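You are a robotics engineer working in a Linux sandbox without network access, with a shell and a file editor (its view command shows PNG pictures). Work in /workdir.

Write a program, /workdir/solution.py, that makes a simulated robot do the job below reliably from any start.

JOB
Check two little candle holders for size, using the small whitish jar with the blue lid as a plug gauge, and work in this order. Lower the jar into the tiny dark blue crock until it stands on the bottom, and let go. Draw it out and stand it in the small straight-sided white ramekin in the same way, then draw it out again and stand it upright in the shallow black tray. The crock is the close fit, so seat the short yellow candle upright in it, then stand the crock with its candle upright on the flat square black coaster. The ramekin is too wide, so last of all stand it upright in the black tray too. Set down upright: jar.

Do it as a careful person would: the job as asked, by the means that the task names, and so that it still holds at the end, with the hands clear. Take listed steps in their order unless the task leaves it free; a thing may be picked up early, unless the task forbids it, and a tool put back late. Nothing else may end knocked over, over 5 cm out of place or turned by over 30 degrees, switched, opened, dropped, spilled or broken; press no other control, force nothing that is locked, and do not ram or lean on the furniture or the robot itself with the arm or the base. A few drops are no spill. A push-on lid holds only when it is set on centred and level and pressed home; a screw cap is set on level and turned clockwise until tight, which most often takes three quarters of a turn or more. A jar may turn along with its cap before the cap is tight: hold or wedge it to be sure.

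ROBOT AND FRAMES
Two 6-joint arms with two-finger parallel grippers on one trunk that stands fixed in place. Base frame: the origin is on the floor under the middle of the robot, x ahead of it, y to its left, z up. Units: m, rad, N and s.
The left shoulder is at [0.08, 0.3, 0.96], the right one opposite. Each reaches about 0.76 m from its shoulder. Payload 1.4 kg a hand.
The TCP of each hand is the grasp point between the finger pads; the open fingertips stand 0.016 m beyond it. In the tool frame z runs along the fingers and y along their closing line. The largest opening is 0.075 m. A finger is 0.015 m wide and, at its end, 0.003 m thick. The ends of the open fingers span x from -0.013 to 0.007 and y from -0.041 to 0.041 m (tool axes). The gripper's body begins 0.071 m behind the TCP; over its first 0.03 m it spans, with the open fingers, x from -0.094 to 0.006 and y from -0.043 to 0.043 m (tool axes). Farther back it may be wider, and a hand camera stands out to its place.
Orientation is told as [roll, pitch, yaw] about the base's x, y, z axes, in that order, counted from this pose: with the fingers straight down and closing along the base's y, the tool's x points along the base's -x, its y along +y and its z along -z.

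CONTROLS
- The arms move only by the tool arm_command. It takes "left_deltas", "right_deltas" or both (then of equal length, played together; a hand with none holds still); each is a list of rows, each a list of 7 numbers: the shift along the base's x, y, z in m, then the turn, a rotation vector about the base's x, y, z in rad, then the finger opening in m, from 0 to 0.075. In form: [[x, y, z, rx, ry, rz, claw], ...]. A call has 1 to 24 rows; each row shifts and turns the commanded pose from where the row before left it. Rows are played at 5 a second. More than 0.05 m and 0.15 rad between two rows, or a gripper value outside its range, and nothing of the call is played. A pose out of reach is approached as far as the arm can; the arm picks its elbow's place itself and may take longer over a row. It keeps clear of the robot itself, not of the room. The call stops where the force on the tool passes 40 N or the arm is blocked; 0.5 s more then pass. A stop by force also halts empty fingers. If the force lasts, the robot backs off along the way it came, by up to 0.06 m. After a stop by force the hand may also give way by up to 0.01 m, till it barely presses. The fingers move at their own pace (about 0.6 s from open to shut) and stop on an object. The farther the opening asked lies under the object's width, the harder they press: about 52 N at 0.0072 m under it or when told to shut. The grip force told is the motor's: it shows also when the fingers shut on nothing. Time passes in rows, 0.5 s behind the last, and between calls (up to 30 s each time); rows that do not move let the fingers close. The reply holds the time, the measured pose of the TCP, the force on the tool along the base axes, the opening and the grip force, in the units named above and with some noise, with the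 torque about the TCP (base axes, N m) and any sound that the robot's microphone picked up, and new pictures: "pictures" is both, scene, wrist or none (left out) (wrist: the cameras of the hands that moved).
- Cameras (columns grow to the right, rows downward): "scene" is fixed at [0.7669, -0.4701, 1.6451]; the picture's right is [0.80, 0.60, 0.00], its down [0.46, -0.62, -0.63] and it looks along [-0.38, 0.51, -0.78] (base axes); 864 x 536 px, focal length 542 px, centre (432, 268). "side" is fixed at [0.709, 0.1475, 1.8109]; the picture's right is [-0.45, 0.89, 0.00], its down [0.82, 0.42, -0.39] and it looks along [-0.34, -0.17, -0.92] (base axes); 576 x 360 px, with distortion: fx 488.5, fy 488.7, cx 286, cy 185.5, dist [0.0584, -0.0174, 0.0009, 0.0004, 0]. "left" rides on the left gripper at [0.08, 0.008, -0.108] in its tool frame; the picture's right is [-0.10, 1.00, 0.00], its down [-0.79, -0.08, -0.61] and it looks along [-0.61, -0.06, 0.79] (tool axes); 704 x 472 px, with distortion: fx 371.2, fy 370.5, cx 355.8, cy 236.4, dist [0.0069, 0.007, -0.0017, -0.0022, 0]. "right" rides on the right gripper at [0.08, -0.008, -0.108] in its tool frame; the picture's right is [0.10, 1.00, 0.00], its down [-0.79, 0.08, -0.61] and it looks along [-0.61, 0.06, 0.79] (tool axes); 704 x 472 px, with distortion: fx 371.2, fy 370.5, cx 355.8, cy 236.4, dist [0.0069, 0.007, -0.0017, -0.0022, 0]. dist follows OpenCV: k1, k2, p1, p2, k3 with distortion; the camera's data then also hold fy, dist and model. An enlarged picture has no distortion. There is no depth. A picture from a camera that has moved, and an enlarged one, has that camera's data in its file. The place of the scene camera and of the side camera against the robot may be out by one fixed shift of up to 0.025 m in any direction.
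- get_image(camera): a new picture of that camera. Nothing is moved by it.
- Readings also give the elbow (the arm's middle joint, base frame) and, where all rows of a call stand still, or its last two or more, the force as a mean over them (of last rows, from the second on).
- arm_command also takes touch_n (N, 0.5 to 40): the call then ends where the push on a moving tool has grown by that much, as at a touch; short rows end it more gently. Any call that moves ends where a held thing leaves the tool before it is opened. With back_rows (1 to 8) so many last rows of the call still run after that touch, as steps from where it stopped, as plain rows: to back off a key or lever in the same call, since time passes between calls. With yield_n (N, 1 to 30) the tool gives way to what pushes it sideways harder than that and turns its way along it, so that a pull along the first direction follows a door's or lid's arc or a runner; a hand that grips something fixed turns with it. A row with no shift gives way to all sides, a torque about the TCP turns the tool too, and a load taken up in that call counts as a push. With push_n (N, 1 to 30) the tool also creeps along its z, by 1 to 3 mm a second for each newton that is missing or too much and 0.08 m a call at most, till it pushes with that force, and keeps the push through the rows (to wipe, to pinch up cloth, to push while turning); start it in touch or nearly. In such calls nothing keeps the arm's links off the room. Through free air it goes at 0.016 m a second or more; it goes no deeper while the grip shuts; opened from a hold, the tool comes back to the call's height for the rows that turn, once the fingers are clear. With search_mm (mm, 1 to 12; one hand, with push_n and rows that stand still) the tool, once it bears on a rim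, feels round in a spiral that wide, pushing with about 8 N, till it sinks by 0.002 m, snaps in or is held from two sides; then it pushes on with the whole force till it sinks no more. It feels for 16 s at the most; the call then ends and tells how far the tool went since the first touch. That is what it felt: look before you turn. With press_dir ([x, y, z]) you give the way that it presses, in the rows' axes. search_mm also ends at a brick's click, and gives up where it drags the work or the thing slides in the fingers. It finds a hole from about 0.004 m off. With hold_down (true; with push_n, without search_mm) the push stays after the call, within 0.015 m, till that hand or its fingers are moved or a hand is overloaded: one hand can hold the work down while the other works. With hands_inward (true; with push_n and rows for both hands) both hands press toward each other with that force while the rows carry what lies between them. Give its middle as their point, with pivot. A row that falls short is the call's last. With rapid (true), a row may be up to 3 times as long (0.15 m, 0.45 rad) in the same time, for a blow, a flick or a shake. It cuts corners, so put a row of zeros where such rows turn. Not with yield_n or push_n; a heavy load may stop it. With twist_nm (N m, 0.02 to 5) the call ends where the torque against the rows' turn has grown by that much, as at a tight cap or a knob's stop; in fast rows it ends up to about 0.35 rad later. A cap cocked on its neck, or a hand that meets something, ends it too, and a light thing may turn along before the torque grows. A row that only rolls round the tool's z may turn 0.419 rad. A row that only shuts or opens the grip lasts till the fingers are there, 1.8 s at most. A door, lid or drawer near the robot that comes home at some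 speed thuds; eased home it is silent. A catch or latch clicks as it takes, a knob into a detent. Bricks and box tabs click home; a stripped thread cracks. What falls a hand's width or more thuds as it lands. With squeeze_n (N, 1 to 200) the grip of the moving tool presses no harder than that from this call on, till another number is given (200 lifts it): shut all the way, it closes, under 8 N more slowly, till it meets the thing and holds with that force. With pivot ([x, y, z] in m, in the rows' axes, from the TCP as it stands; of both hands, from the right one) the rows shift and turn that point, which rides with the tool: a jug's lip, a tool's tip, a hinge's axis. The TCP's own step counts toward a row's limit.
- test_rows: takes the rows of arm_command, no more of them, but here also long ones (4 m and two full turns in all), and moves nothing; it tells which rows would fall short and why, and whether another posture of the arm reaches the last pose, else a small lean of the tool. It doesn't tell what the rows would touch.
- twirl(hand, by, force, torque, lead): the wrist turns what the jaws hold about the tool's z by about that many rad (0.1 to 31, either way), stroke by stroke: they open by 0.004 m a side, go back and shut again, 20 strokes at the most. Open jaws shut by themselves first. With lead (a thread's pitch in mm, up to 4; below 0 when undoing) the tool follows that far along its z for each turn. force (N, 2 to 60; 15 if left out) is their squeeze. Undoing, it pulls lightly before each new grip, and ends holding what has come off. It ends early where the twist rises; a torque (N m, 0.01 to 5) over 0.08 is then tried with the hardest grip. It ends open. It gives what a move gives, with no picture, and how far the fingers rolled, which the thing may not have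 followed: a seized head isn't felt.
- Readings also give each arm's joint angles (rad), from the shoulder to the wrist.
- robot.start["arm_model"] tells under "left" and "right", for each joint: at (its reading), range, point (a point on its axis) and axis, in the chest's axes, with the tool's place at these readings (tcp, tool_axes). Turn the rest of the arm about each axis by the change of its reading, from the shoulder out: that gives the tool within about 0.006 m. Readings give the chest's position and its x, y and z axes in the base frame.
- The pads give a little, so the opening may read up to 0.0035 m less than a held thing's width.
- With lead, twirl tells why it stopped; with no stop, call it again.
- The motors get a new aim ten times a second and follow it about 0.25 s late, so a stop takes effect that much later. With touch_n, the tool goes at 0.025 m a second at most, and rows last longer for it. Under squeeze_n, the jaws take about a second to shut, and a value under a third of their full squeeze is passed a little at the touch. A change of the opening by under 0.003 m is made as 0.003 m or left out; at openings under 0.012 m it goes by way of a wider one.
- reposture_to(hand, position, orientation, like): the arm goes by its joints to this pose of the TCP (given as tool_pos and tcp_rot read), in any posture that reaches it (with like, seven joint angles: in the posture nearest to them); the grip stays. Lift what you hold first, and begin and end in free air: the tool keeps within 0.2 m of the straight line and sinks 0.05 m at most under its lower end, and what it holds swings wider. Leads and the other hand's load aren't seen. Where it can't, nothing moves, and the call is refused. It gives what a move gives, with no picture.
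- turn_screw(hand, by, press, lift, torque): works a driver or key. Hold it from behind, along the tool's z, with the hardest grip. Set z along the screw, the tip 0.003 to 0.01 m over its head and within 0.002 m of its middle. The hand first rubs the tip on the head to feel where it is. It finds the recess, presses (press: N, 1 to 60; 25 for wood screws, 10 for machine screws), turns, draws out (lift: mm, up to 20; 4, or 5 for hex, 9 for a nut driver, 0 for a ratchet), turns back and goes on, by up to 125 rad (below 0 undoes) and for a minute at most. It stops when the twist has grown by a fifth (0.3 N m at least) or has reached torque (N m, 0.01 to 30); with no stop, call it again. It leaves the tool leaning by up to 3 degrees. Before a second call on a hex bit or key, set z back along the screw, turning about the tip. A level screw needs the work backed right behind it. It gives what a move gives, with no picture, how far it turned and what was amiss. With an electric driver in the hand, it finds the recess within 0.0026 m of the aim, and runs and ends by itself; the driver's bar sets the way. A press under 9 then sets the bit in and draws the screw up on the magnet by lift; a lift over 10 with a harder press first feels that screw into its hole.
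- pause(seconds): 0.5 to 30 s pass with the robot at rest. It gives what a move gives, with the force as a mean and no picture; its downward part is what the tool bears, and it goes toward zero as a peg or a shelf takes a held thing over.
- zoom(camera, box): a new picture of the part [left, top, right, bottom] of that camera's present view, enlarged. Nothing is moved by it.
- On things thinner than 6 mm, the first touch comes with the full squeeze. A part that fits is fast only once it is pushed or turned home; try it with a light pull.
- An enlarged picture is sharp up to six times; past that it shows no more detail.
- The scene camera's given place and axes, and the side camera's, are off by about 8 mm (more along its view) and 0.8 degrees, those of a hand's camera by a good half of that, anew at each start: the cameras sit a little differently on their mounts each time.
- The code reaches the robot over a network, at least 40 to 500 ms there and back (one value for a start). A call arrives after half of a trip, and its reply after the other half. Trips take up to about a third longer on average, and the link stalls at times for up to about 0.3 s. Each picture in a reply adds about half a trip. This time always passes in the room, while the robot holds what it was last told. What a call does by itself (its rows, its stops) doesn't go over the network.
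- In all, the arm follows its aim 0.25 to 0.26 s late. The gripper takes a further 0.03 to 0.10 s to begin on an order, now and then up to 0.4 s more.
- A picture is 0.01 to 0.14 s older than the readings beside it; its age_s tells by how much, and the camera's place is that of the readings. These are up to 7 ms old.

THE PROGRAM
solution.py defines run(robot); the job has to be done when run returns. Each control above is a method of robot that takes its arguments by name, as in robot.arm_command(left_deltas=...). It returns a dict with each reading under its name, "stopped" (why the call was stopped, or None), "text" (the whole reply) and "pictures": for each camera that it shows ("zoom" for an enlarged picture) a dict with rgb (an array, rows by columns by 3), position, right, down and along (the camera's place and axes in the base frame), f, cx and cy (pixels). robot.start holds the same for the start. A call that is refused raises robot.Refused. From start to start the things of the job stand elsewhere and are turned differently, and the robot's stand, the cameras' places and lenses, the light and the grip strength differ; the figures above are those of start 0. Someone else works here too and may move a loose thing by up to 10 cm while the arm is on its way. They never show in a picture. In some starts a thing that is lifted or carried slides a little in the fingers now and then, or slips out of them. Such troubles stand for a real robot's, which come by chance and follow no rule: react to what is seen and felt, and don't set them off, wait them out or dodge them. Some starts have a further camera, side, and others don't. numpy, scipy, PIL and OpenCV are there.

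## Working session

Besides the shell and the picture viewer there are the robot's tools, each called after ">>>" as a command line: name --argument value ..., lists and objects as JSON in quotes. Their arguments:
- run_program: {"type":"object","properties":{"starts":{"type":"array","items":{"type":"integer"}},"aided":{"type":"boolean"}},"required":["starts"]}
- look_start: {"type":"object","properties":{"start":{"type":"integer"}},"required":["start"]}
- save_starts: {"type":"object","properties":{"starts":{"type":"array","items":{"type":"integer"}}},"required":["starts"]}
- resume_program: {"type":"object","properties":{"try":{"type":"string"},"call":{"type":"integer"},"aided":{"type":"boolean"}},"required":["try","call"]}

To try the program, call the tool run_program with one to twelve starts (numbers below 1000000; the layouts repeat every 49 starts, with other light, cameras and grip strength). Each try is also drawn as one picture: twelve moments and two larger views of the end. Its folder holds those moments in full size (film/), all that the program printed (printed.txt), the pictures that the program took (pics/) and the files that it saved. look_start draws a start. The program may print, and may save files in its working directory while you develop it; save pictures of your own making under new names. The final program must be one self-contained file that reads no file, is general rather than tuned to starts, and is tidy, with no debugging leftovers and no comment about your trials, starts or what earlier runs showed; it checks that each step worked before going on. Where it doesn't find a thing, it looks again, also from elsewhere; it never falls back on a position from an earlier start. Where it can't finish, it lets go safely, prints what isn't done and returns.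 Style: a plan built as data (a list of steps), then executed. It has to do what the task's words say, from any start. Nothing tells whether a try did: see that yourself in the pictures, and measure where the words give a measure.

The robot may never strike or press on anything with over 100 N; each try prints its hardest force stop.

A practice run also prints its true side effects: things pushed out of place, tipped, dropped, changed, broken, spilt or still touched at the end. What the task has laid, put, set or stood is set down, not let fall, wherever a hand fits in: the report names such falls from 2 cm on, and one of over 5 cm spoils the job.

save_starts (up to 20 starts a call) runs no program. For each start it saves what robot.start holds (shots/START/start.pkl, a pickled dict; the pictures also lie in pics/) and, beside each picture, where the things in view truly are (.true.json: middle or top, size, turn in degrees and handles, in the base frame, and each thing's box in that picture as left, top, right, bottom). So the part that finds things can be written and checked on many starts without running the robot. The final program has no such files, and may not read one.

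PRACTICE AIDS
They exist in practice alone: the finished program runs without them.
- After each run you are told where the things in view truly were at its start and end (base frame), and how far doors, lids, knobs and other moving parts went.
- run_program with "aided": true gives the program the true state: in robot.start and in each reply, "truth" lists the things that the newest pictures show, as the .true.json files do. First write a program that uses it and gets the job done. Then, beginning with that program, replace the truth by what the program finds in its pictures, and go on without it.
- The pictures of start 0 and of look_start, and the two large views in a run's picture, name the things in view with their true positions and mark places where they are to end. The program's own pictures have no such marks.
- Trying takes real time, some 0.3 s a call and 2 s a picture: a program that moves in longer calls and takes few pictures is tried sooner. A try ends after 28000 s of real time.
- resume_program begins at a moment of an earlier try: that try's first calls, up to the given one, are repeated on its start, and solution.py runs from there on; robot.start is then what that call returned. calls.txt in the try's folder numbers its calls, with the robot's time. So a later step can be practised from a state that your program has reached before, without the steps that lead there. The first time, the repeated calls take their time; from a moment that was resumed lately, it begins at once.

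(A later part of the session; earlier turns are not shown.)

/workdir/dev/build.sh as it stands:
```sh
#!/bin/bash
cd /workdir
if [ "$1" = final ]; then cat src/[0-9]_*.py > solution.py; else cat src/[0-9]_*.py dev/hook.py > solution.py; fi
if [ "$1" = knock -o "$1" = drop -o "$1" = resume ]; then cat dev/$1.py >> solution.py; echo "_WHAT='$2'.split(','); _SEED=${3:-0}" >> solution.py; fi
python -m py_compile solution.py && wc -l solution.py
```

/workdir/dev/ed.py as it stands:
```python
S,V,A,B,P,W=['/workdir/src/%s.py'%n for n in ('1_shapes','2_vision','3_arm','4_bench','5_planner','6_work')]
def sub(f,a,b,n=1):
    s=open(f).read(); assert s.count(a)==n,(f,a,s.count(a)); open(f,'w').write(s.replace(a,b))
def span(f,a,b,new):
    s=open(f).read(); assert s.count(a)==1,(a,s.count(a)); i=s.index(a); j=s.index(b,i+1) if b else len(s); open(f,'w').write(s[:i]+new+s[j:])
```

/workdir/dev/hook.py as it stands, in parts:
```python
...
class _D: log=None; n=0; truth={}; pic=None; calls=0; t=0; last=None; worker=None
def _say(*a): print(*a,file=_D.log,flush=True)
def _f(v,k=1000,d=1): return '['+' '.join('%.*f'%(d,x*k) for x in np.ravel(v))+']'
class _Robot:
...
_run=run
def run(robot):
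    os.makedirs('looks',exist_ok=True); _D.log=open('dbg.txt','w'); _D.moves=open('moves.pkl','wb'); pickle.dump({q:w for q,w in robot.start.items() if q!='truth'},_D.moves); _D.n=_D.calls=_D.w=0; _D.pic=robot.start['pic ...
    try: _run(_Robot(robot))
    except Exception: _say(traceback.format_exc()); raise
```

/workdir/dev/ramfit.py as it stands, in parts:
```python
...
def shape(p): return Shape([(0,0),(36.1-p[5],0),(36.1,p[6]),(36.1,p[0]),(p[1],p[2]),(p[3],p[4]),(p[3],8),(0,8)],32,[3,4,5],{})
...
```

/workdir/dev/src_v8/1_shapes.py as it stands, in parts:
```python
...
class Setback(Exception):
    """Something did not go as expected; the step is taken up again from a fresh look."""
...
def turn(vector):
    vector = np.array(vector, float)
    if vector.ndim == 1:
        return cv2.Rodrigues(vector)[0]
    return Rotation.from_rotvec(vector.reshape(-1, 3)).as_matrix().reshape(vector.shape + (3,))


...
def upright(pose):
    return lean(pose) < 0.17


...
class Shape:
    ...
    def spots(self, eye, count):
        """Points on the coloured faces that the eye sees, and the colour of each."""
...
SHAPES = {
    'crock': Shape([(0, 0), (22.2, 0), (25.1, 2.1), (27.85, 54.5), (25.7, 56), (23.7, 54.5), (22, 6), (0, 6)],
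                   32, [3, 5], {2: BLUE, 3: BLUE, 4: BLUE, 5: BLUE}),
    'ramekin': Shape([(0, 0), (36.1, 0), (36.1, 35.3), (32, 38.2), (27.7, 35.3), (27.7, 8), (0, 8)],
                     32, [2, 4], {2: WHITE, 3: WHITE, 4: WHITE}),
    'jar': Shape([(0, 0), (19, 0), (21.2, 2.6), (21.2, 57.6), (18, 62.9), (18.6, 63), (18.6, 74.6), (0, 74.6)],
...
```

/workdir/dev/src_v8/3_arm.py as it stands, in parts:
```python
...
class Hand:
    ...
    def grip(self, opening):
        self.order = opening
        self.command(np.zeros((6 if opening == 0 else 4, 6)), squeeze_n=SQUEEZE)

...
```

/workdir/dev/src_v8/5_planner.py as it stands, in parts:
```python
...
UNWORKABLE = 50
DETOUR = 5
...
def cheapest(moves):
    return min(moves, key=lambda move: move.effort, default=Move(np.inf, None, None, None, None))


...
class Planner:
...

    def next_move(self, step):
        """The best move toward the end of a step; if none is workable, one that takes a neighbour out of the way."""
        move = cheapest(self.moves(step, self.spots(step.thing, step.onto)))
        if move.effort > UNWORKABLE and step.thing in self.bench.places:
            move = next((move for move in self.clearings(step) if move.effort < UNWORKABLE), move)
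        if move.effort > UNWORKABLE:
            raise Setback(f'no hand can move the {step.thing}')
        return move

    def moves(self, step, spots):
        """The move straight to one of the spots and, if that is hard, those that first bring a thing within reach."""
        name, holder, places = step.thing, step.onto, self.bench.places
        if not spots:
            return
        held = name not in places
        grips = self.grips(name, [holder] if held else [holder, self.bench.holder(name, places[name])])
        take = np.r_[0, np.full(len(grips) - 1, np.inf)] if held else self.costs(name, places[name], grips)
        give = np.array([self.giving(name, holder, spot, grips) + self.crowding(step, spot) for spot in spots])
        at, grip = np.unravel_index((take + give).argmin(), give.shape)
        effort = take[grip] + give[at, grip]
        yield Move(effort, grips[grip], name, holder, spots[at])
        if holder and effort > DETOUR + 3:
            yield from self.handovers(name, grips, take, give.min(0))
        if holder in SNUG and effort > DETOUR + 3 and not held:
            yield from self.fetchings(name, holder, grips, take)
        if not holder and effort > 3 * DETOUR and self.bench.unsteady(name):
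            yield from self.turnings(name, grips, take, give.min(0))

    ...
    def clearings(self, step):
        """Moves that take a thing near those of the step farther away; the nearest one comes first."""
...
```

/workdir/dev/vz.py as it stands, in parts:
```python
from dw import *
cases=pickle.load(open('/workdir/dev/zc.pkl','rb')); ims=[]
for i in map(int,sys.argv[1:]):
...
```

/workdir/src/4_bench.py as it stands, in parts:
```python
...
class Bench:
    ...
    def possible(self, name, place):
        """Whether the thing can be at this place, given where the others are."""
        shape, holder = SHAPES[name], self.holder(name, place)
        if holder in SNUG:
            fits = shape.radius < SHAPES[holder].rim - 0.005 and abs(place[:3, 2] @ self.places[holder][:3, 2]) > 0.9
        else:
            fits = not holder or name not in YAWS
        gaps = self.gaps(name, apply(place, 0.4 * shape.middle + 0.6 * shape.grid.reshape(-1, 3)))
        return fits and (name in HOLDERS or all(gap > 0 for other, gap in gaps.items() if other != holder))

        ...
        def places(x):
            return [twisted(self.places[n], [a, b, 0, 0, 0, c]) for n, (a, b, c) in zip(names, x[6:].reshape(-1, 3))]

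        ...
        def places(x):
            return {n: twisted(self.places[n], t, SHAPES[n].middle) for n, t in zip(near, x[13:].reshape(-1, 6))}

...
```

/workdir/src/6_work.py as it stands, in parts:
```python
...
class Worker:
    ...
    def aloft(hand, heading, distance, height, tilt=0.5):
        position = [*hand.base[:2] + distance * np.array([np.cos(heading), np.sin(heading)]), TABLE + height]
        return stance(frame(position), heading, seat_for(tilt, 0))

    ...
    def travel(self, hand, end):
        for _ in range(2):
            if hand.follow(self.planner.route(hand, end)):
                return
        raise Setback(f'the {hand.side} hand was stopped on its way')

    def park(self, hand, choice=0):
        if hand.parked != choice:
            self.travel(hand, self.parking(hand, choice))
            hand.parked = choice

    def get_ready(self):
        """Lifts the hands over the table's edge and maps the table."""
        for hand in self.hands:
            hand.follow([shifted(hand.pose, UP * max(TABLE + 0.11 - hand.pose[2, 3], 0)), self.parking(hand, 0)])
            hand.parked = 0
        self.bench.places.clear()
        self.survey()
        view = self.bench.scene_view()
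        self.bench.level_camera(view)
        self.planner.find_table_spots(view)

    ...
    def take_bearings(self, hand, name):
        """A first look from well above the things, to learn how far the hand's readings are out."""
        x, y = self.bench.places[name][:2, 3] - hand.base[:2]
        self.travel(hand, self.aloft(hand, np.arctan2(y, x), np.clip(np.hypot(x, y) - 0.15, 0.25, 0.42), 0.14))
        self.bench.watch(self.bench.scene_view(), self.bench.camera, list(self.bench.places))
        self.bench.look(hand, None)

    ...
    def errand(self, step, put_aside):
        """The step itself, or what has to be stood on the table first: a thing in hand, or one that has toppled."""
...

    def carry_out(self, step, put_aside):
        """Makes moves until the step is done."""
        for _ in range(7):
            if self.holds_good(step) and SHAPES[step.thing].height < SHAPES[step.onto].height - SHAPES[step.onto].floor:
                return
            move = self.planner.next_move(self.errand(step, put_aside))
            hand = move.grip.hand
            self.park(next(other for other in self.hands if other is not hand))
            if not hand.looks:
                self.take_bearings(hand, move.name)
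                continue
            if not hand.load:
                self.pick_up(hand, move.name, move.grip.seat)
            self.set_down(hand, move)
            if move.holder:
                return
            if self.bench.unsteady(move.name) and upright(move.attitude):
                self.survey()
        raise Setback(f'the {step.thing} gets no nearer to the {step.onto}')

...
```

View /workdir/runs/033_start74/film.png

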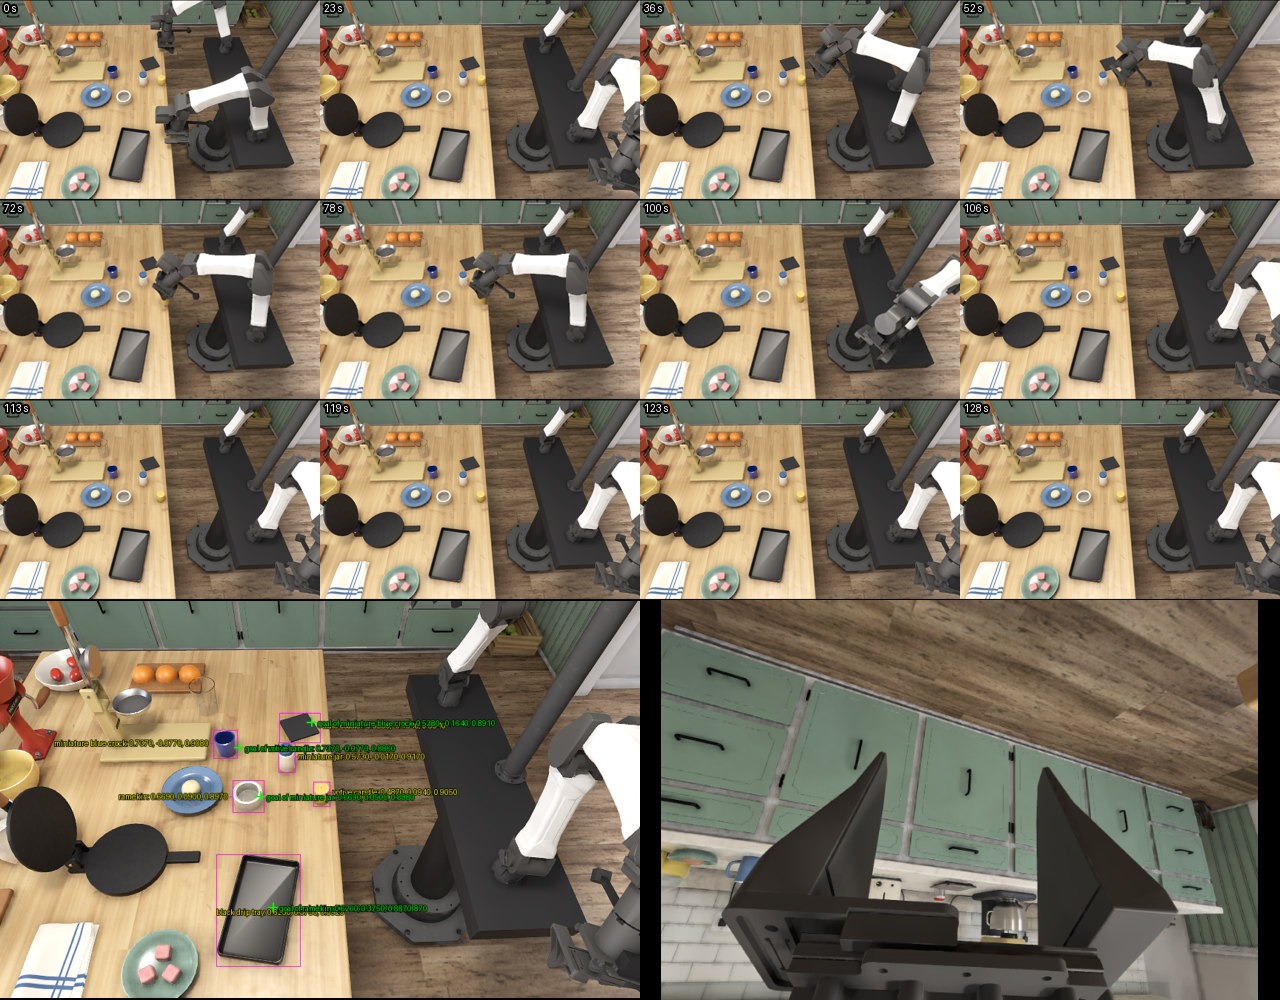

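```bash
cd /workdir && export OMP_NUM_THREADS=1 && cat > /tmp/p.py <<'E'
import sys; sys.path.insert(0,'/workdir/dev')
from ed import *
span(P,"    def next_move(","    def moves(","""    def next_move(self, step):
        \"\"\"The best move toward the end of a step; if none is workable, one that takes a neighbour out of the way.\"\"\"
        move = cheapest(self.moves(step, self.spots(step.thing, step.onto)))
        if move.effort > UNWORKABLE and step.thing in self.bench.places and all(hand.looks for hand in self.hands):
            return next((move for move in self.clearings(step) if move.effort < UNWORKABLE), move)
        return move

""")
span(W,"            move = self.planner.next_move(self.errand(","            if not hand.load:\n                self.pick_up","""            move = self.choose_move(self.errand(step, put_aside))
            hand = move.grip.hand
            self.make_way_for(hand)
""")
sub(W,"""    def carry_out(self""","""    def choose_move(self, step):
        \"\"\"The next move. What a hand can reach is known only from its bearings, so they are taken where they matter.\"\"\"
        while True:
            move = self.planner.next_move(step)
            hard = move.effort > DETOUR and not any(hand.load for hand in self.hands)
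            unsure = [hand for hand in self.hands if not hand.looks and (hard or move.grip and hand is move.grip.hand)]
            if not unsure:
                break
            self.take_bearings(unsure[0], step.thing)
        if move.effort > UNWORKABLE:
            raise Setback(f'no hand can move the {step.thing}')
        return move

    def carry_out(self""")
sub(W,"""    def get_ready(self):""","""    def make_way_for(self, hand):
        self.park(next(other for other in self.hands if other is not hand))

    def get_ready(self):""")
sub(W,"""        x, y = self.bench.places[name][:2, 3] - hand.base[:2]
""","""        self.make_way_for(hand)
        x, y = self.bench.places[name][:2, 3] - hand.base[:2]
""")
E
python /tmp/p.py; sed -n '/def choose_move/,/def holds_good/p' src/6_work.py; grep -v '^  c' runs/033_start66/dbg.txt | sed 's/maperr.*crock axis/crock axis/; s/| jump\[[^]]*\]\[[^]]*\]//' | cut -c1-190 | grep -A150 DROP | grep -v 'HUNT.*candle 0.[0-3]' | head -90
```

```text
    def choose_move(self, step):
        """The next move. What a hand can reach is known only from its bearings, so they are taken where they matter."""
        while True:
            move = self.planner.next_move(step)
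            hard = move.effort > DETOUR and not any(hand.load for hand in self.hands)
            unsure = [hand for hand in self.hands if not hand.looks and (hard or move.grip and hand is move.grip.hand)]
            if not unsure:
                break
            self.take_bearings(unsure[0], step.thing)
        if move.effort > UNWORKABLE:
            raise Setback(f'no hand can move the {step.thing}')
        return move

    def carry_out(self, step, put_aside):
        """Makes moves until the step is done."""
        for _ in range(7):
            if self.holds_good(step) and SHAPES[step.thing].height < SHAPES[step.onto].height - SHAPES[step.onto].floor:
                return
            move = self.choose_move(self.errand(step, put_aside))
            hand = move.grip.hand
            self.make_way_for(hand)
            if not hand.load:
                self.pick_up(hand, move.name, move.grip.seat)
            self.set_down(hand, move)
            if move.holder:
                return
            if self.bench.unsteady(move.name) and upright(move.attitude):
                self.survey()
        raise Setback(f'the {step.thing} gets no nearer to the {step.onto}')

    def holds_good(self, step):
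DROP crock row 11 [607 -234 928]
SETBACK c222 the crock has slipped out of the fingers
HUNT c229 crock 0.71 [608 -216 908] [0.00 -0.00 1.00] true [602 -213 908] 0
HUNT c230 candle 0.87 [608 -217 911] [0.00 -0.00 1.00] true [602 -214 911] 0
W14 c230 unseen [] moved ['crock[2 18]', 'candle[2 18]'] crock axis[0.00 0.00 1.00] truetilt 0 candle axis[0.00 0.00 1.00] truetilt 0
UPRIGHT, again
MOVE right crock > coaster [0 0 0] tilt 35 effort 0.1 
HUNT c235 crock 0.37 [613 -181 908] [0.25 -0.97 -0.00] true [602 -213 908] 0
W15 c236 unseen ['crock', 'candle'] moved [] crock axis[0.00 0.00 1.00] truetilt 0 candle axis[0.00 0.00 1.00] truetilt 0
L37 c237 r crock: ram 0.97/0.8 coa 0.98/0.7 cro 0.89/1.0 can 0.95/0.5  z0.7 lean0.1 0.4s 
L38 c240 r crock: ram 0.95/0.5 coa 0.93/0.6 cro 0.92/1.0 can 0.00/0.5  z0.3 lean0.4 0.4s 
L39 c243 r crock: ram 0.90/0.4 coa 0.95/0.4 cro 0.91/1.0 can 0.00/0.5  z0.3 lean0.3 0.3s 
DROP crock row 10 [588 -266 920]
SETBACK c255 the crock has slipped out of the fingers
HUNT c261 crock 0.65 [594 -227 908] [0.27 0.96 -0.01] true [587 -225 914] 44
W16 c264 unseen [] moved ['crock[-2 13]', 'candle[-1 18]'] crock axis[0.27 0.96 -0.01] truetilt 44 candle axis[0.27 0.96 -0.02] truetilt 47
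MOVE right crock > None [450 -25 880] tilt 130 effort 17.9 LYING
HUNT c269 crock 0.35 [588 -348 922] [0.17 0.89 0.42] true [587 -225 914] 44
W17 c269 unseen ['crock'] moved [] crock axis[0.27 0.96 -0.01] truetilt 44 candle axis[0.27 0.96 -0.02] truetilt 47
L40 c270 r crock: ram 0.55/0.9 tra 0.25/0.4 coa 0.92/0.5 jar 0.25/0.8 cro 0.52/1.0 can 0.00/0.0  z34.5 lean87.4 0.5s 
SETBACK c276 the crock is not where it should be
L41 c276 r crock: ram 0.86/0.3 tra 0.92/0.2 coa 0.76/0.4 jar 0.94/0.7 cro 0.44/1.0 can 0.11/0.2  z34.5 lean87.4 0.5s FAIL the crock is not where it should be
HUNT c282 crock 0.56 [610 -174 908] [-0.29 -0.96 0.00] true [587 -225 914] 44
W18 c285 unseen [] moved ['crock[30 107]', 'candle[28 93]'] crock axis[-0.29 -0.96 0.00] truetilt 44 candle axis[-0.37 -0.93 -0.05] truetilt 47
MOVE right crock > None [500 -175 880] tilt -40 effort 5.0 
HUNT c290 crock 0.57 [610 -174 908] [-0.29 -0.96 0.00] true [587 -225 914] 44
W19 c290 unseen ['crock'] moved [] crock axis[-0.29 -0.96 0.00] truetilt 44 candle axis[-0.37 -0.93 -0.05] truetilt 47
L42 c291 r None: ram 0.94/1.0 tra 0.80/0.4 coa 0.99/0.8 jar 0.86/1.0 cro 0.00/1.0 can 0.30/0.4  2.3s 
MOVE right crock > None [500 -175 880] tilt -40 effort 5.2 
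HUNT c295 crock 0.28 [733 -34 910] [0.07 0.06 1.00] true [587 -225 914] 44
W20 c295 unseen ['coaster', 'crock'] moved [] crock axis[-0.29 -0.96 0.00] truetilt 44 candle axis[-0.37 -0.93 -0.05] truetilt 47
SETBACK c296 the crock is not where it should be
L43 c296 r crock: ram 0.95/0.6 tra 0.88/0.5 coa 0.58/0.1 jar 0.94/0.8 cro 0.46/0.8 can 0.00/0.8  z27.6 lean89.8 0.6s FAIL the crock is not where it should be
HUNT c301 crock 0.55 [594 -227 909] [0.22 0.98 -0.03] true [587 -225 914] 44
W21 c304 unseen [] moved ['crock[-30 -107]', 'candle[-26 -92]'] crock axis[0.22 0.98 -0.03] truetilt 44 candle axis[0.29 0.95 -0.08] truetilt 47
MOVE right crock > None [450 -25 880] tilt 140 effort 18.8 LYING
HUNT c308 crock 0.47 [610 -174 908] [-0.30 -0.96 0.01] true [587 -225 914] 44
W22 c308 unseen ['coaster', 'crock'] moved [] crock axis[0.22 0.98 -0.03] truetilt 44 candle axis[0.29 0.95 -0.08] truetilt 47
SETBACK c309 the crock is not where it should be
L44 c309 r crock: ram 0.60/0.8 tra 0.76/0.4 coa 0.86/0.5 jar 0.96/0.8 cro 0.38/1.0 can 0.00/0.0  z29.3 lean91.5 0.5s FAIL the crock is not where it should be
HUNT c313 crock 0.57 [592 -228 916] [0.06 0.70 0.71] true [587 -225 914] 44
W23 c316 unseen [] moved ['crock[2 6]', 'candle[1 4]'] crock axis[0.06 0.70 0.71] truetilt 44 candle axis[0.13 0.74 0.65] truetilt 47
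MOVE right crock > None [625 -225 880] tilt 50 effort 3.5 
W24 c319 unseen ['ramekin'] moved [] crock axis[0.06 0.70 0.71] truetilt 44 candle axis[0.13 0.74 0.65] truetilt 47
L45 c320 r crock: ram 0.94/0.5 tra 0.00/0.0 coa 0.92/0.4 jar 0.00/0.0 cro 0.85/0.9 can 0.86/0.3  z15.9 lean44.3 0.5s 
SETBACK c326 the right hand was held up
HUNT c333 crock 0.52 [599 -231 916] [0.21 0.66 0.73] true [593 -227 914] 43
HUNT c335 candle 0.91 [596 -233 933] [0.20 0.66 0.73] true [595 -223 915] 45
W25 c335 unseen [] moved ['crock[2 -2]', 'candle[0 -7]'] crock axis[0.21 0.66 0.73] truetilt 43 candle axis[0.20 0.66 0.73] truetilt 45
MOVE right crock > None [625 -225 880] tilt 50 effort 5.7 
W26 c338 unseen [] moved [] crock axis[0.21 0.66 0.73] truetilt 43 candle axis[0.20 0.66 0.73] truetilt 45
L46 c339 r None: ram 0.97/1.0 coa 0.74/1.0 cro 0.79/0.9 can 0.00/0.7  1.4s 
MOVE right crock > None [625 -225 880] tilt 50 effort 5.2 
W27 c341 unseen [] moved [] crock axis[0.21 0.65 0.73] truetilt 43 candle axis[0.20 0.66 0.73] truetilt 45
L47 c342 r crock: ram 0.83/0.2 coa 0.86/0.4 cro 0.82/0.6 can 0.00/0.8  z15.1 lean42.3 0.4s 
L48 c345 r crock: ram 0.97/0.1 coa 0.68/0.4 cro 0.88/0.5 can 0.00/0.6  z13.2 lean43.1 0.4s 
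L49 c349 r crock: ram 0.00/0.0 coa 0.45/0.5 cro 0.91/0.6 can 0.00/0.7  z13.7 lean42.6 0.3s 
W28 c362 unseen [] moved [] maperr ram[9 -1] tra[6 -3] coa[8 -5] jar[8 -0]
L50 c363 r None: cro 0.80/0.7 can 0.95/0.1 ram 0.91/0.6 coa 0.94/0.5  slip[2.0 -0.1 0.1] lean2.4 0.5s 
L51 c369 r None: cro 0.80/0.7 can 0.96/0.1 ram 0.88/0.5 coa 0.96/0.4  slip[0.2 -0.2 -0.3] lean0.3 0.3s 
L52 c372 r None: cro 0.83/0.7 can 0.96/0.1 ram 0.85/0.5 coa 0.87/0.4  slip[0.1 -0.1 -0.1] lean0.3 0.3s 
L53 c380 r crock: ram 0.93/0.7 coa 0.99/0.4 cro 0.90/0.9 can 0.00/0.5  z0.0 lean0.2 0.4s 
HUNT c384 crock 0.88 [628 -224 908] [0.00 0.01 1.00] true [622 -221 908] 0
HUNT c385 candle 0.84 [629 -222 911] [-0.00 -0.00 1.00] true [623 -219 911] 0
W29 c385 unseen [] moved ['crock[-1 -1]', 'candle[-0 2]'] crock axis[0.00 0.00 1.00] truetilt 0 candle axis[0.00 0.00 1.00] truetilt 0
RECOVERED
```

```bash
cd /workdir && export OMP_NUM_THREADS=1 && cat > /tmp/p.py <<'E'
import sys; sys.path.insert(0,'/workdir/dev')
from ed import *
sub(B,"""            fits = shape.radius < SHAPES[holder].rim - 0.005 and abs(place[:3, 2] @ self.places[holder][:3, 2]) > 0.9
""","""            fits = shape.radius < SHAPES[holder].rim - 0.005 and upright(self.places[holder]) and abs(place[2, 2]) > 0.9
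""")
sub(W,"""        self.travel(hand, self.aloft(hand, np.arctan2(y, x), np.clip(np.hypot(x, y) - 0.15, 0.25, 0.42), 0.14))
""","""        heading = np.arctan2(y, x) + 0.08 * self.planner.whim * self.planner.random.uniform(-1, 1)
        self.travel(hand, self.aloft(hand, heading, np.clip(np.hypot(x, y) - 0.15, 0.25, 0.42), 0.14))
""")
E
python /tmp/p.py; dev/build.sh
```

```text
1796 solution.py
```

>>> run_program --starts '[74]' --aided true

```text
start 74: the program ran to its end; ended at 494 s after 311 calls; force stops 0; side effects: none; picture: runs/034_start74/film.png
truly, at the start (base frame, m): miniature jar middle [0.573, -0.017, 0.917], turned -57.0 degrees; blue pot top [0.737, -0.077, 0.886], turned 5.0 degrees; ramekin top [0.669, 0.09, 0.888], turned -110.0 degrees; black drip tray middle [0.626, 0.375, 0.892], turned -100.0 degrees; votive candle middle [0.478, -0.014, 0.905], turned 17.0 degrees; miniature blue crock middle [0.737, -0.077, 0.908], turned 5.0 degrees; slate coaster middle [0.538, -0.164, 0.884], turned 23.0 degrees; ramekin middle [0.669, 0.09, 0.897], turned -110.0 degrees; canning table right drawer middle [0.656, -0.143, 0.743], slid to 0.0 (shut 0.0, open 0.36); canning table middle drawer middle [0.656, 0.45, 0.743], slid to 0.0 (shut 0.0, open 0.36); juice glass middle [0.81, -0.25, 0.925], turned -90.0 degrees; half-frozen pork cube middle [0.787, 0.503, 0.898], turned 150.0 degrees; half-frozen pork cube middle [0.81, 0.464, 0.898], turned -90.0 degrees
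truly, at the end (base frame, m): miniature jar middle [0.637, 0.312, 0.921], turned -4.0 degrees; blue pot top [0.546, -0.162, 0.894], turned -6.0 degrees; ramekin top [0.65, 0.419, 0.892], turned -81.0 degrees; black drip tray middle [0.626, 0.375, 0.892], turned -100.0 degrees; votive candle middle [0.545, -0.163, 0.919], turned -17.0 degrees; miniature blue crock middle [0.546, -0.162, 0.916], turned -6.0 degrees; slate coaster middle [0.538, -0.164, 0.884], turned 23.0 degrees; ramekin middle [0.65, 0.419, 0.901], turned -81.0 degrees
truly, parts that move: canning table right drawer slides from 0 (shut) to 360 (open) mm: 0 at the start, 0 to 0 on the way, 0 at the end; canning table middle drawer slides from 0 (shut) to 360 (open) mm: 0 at the start, 0 to 0 on the way, 0 at the end; citrus press lever turns from 0 (shut) to 85 (open) degrees: 0 at the start, 0 to 0 on the way, 0 at the end; tortilla press lever turns from 0 (shut) to 100 (open) degrees: -0 at the start, -0 to -0 on the way, -0 at the end
Setback: the jar has been moved.
```

```bash
cd /workdir && cat > /tmp/p.py <<'E'
s=open('/workdir/dev/hook.py').read()
s=s.replace("""    try: _run(_Robot(robot))
""","""    try:
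        r=_Robot(robot); _run(r)
        if _D.truth:
            r.get_image(camera='scene'); T=_D.truth; c=lambda n:np.array(T[n]['centre']); rel=lambda a,b:turn([0,0,-np.radians(T[b]['yaw'])])@(c(a)-c(b))
            _say('FINAL',*['%s/%s%s t%s'%(a[:3],b[:3],_f(rel(a,b),1000,0),T[a].get('tilt')) for a,b in (('jar','tray'),('ramekin','tray'),('candle','crock'),('crock','coaster'))])
""")
open('/workdir/dev/hook.py','w').write(s)
E
python /tmp/p.py; dev/build.sh
```

```text
1800 solution.py
```

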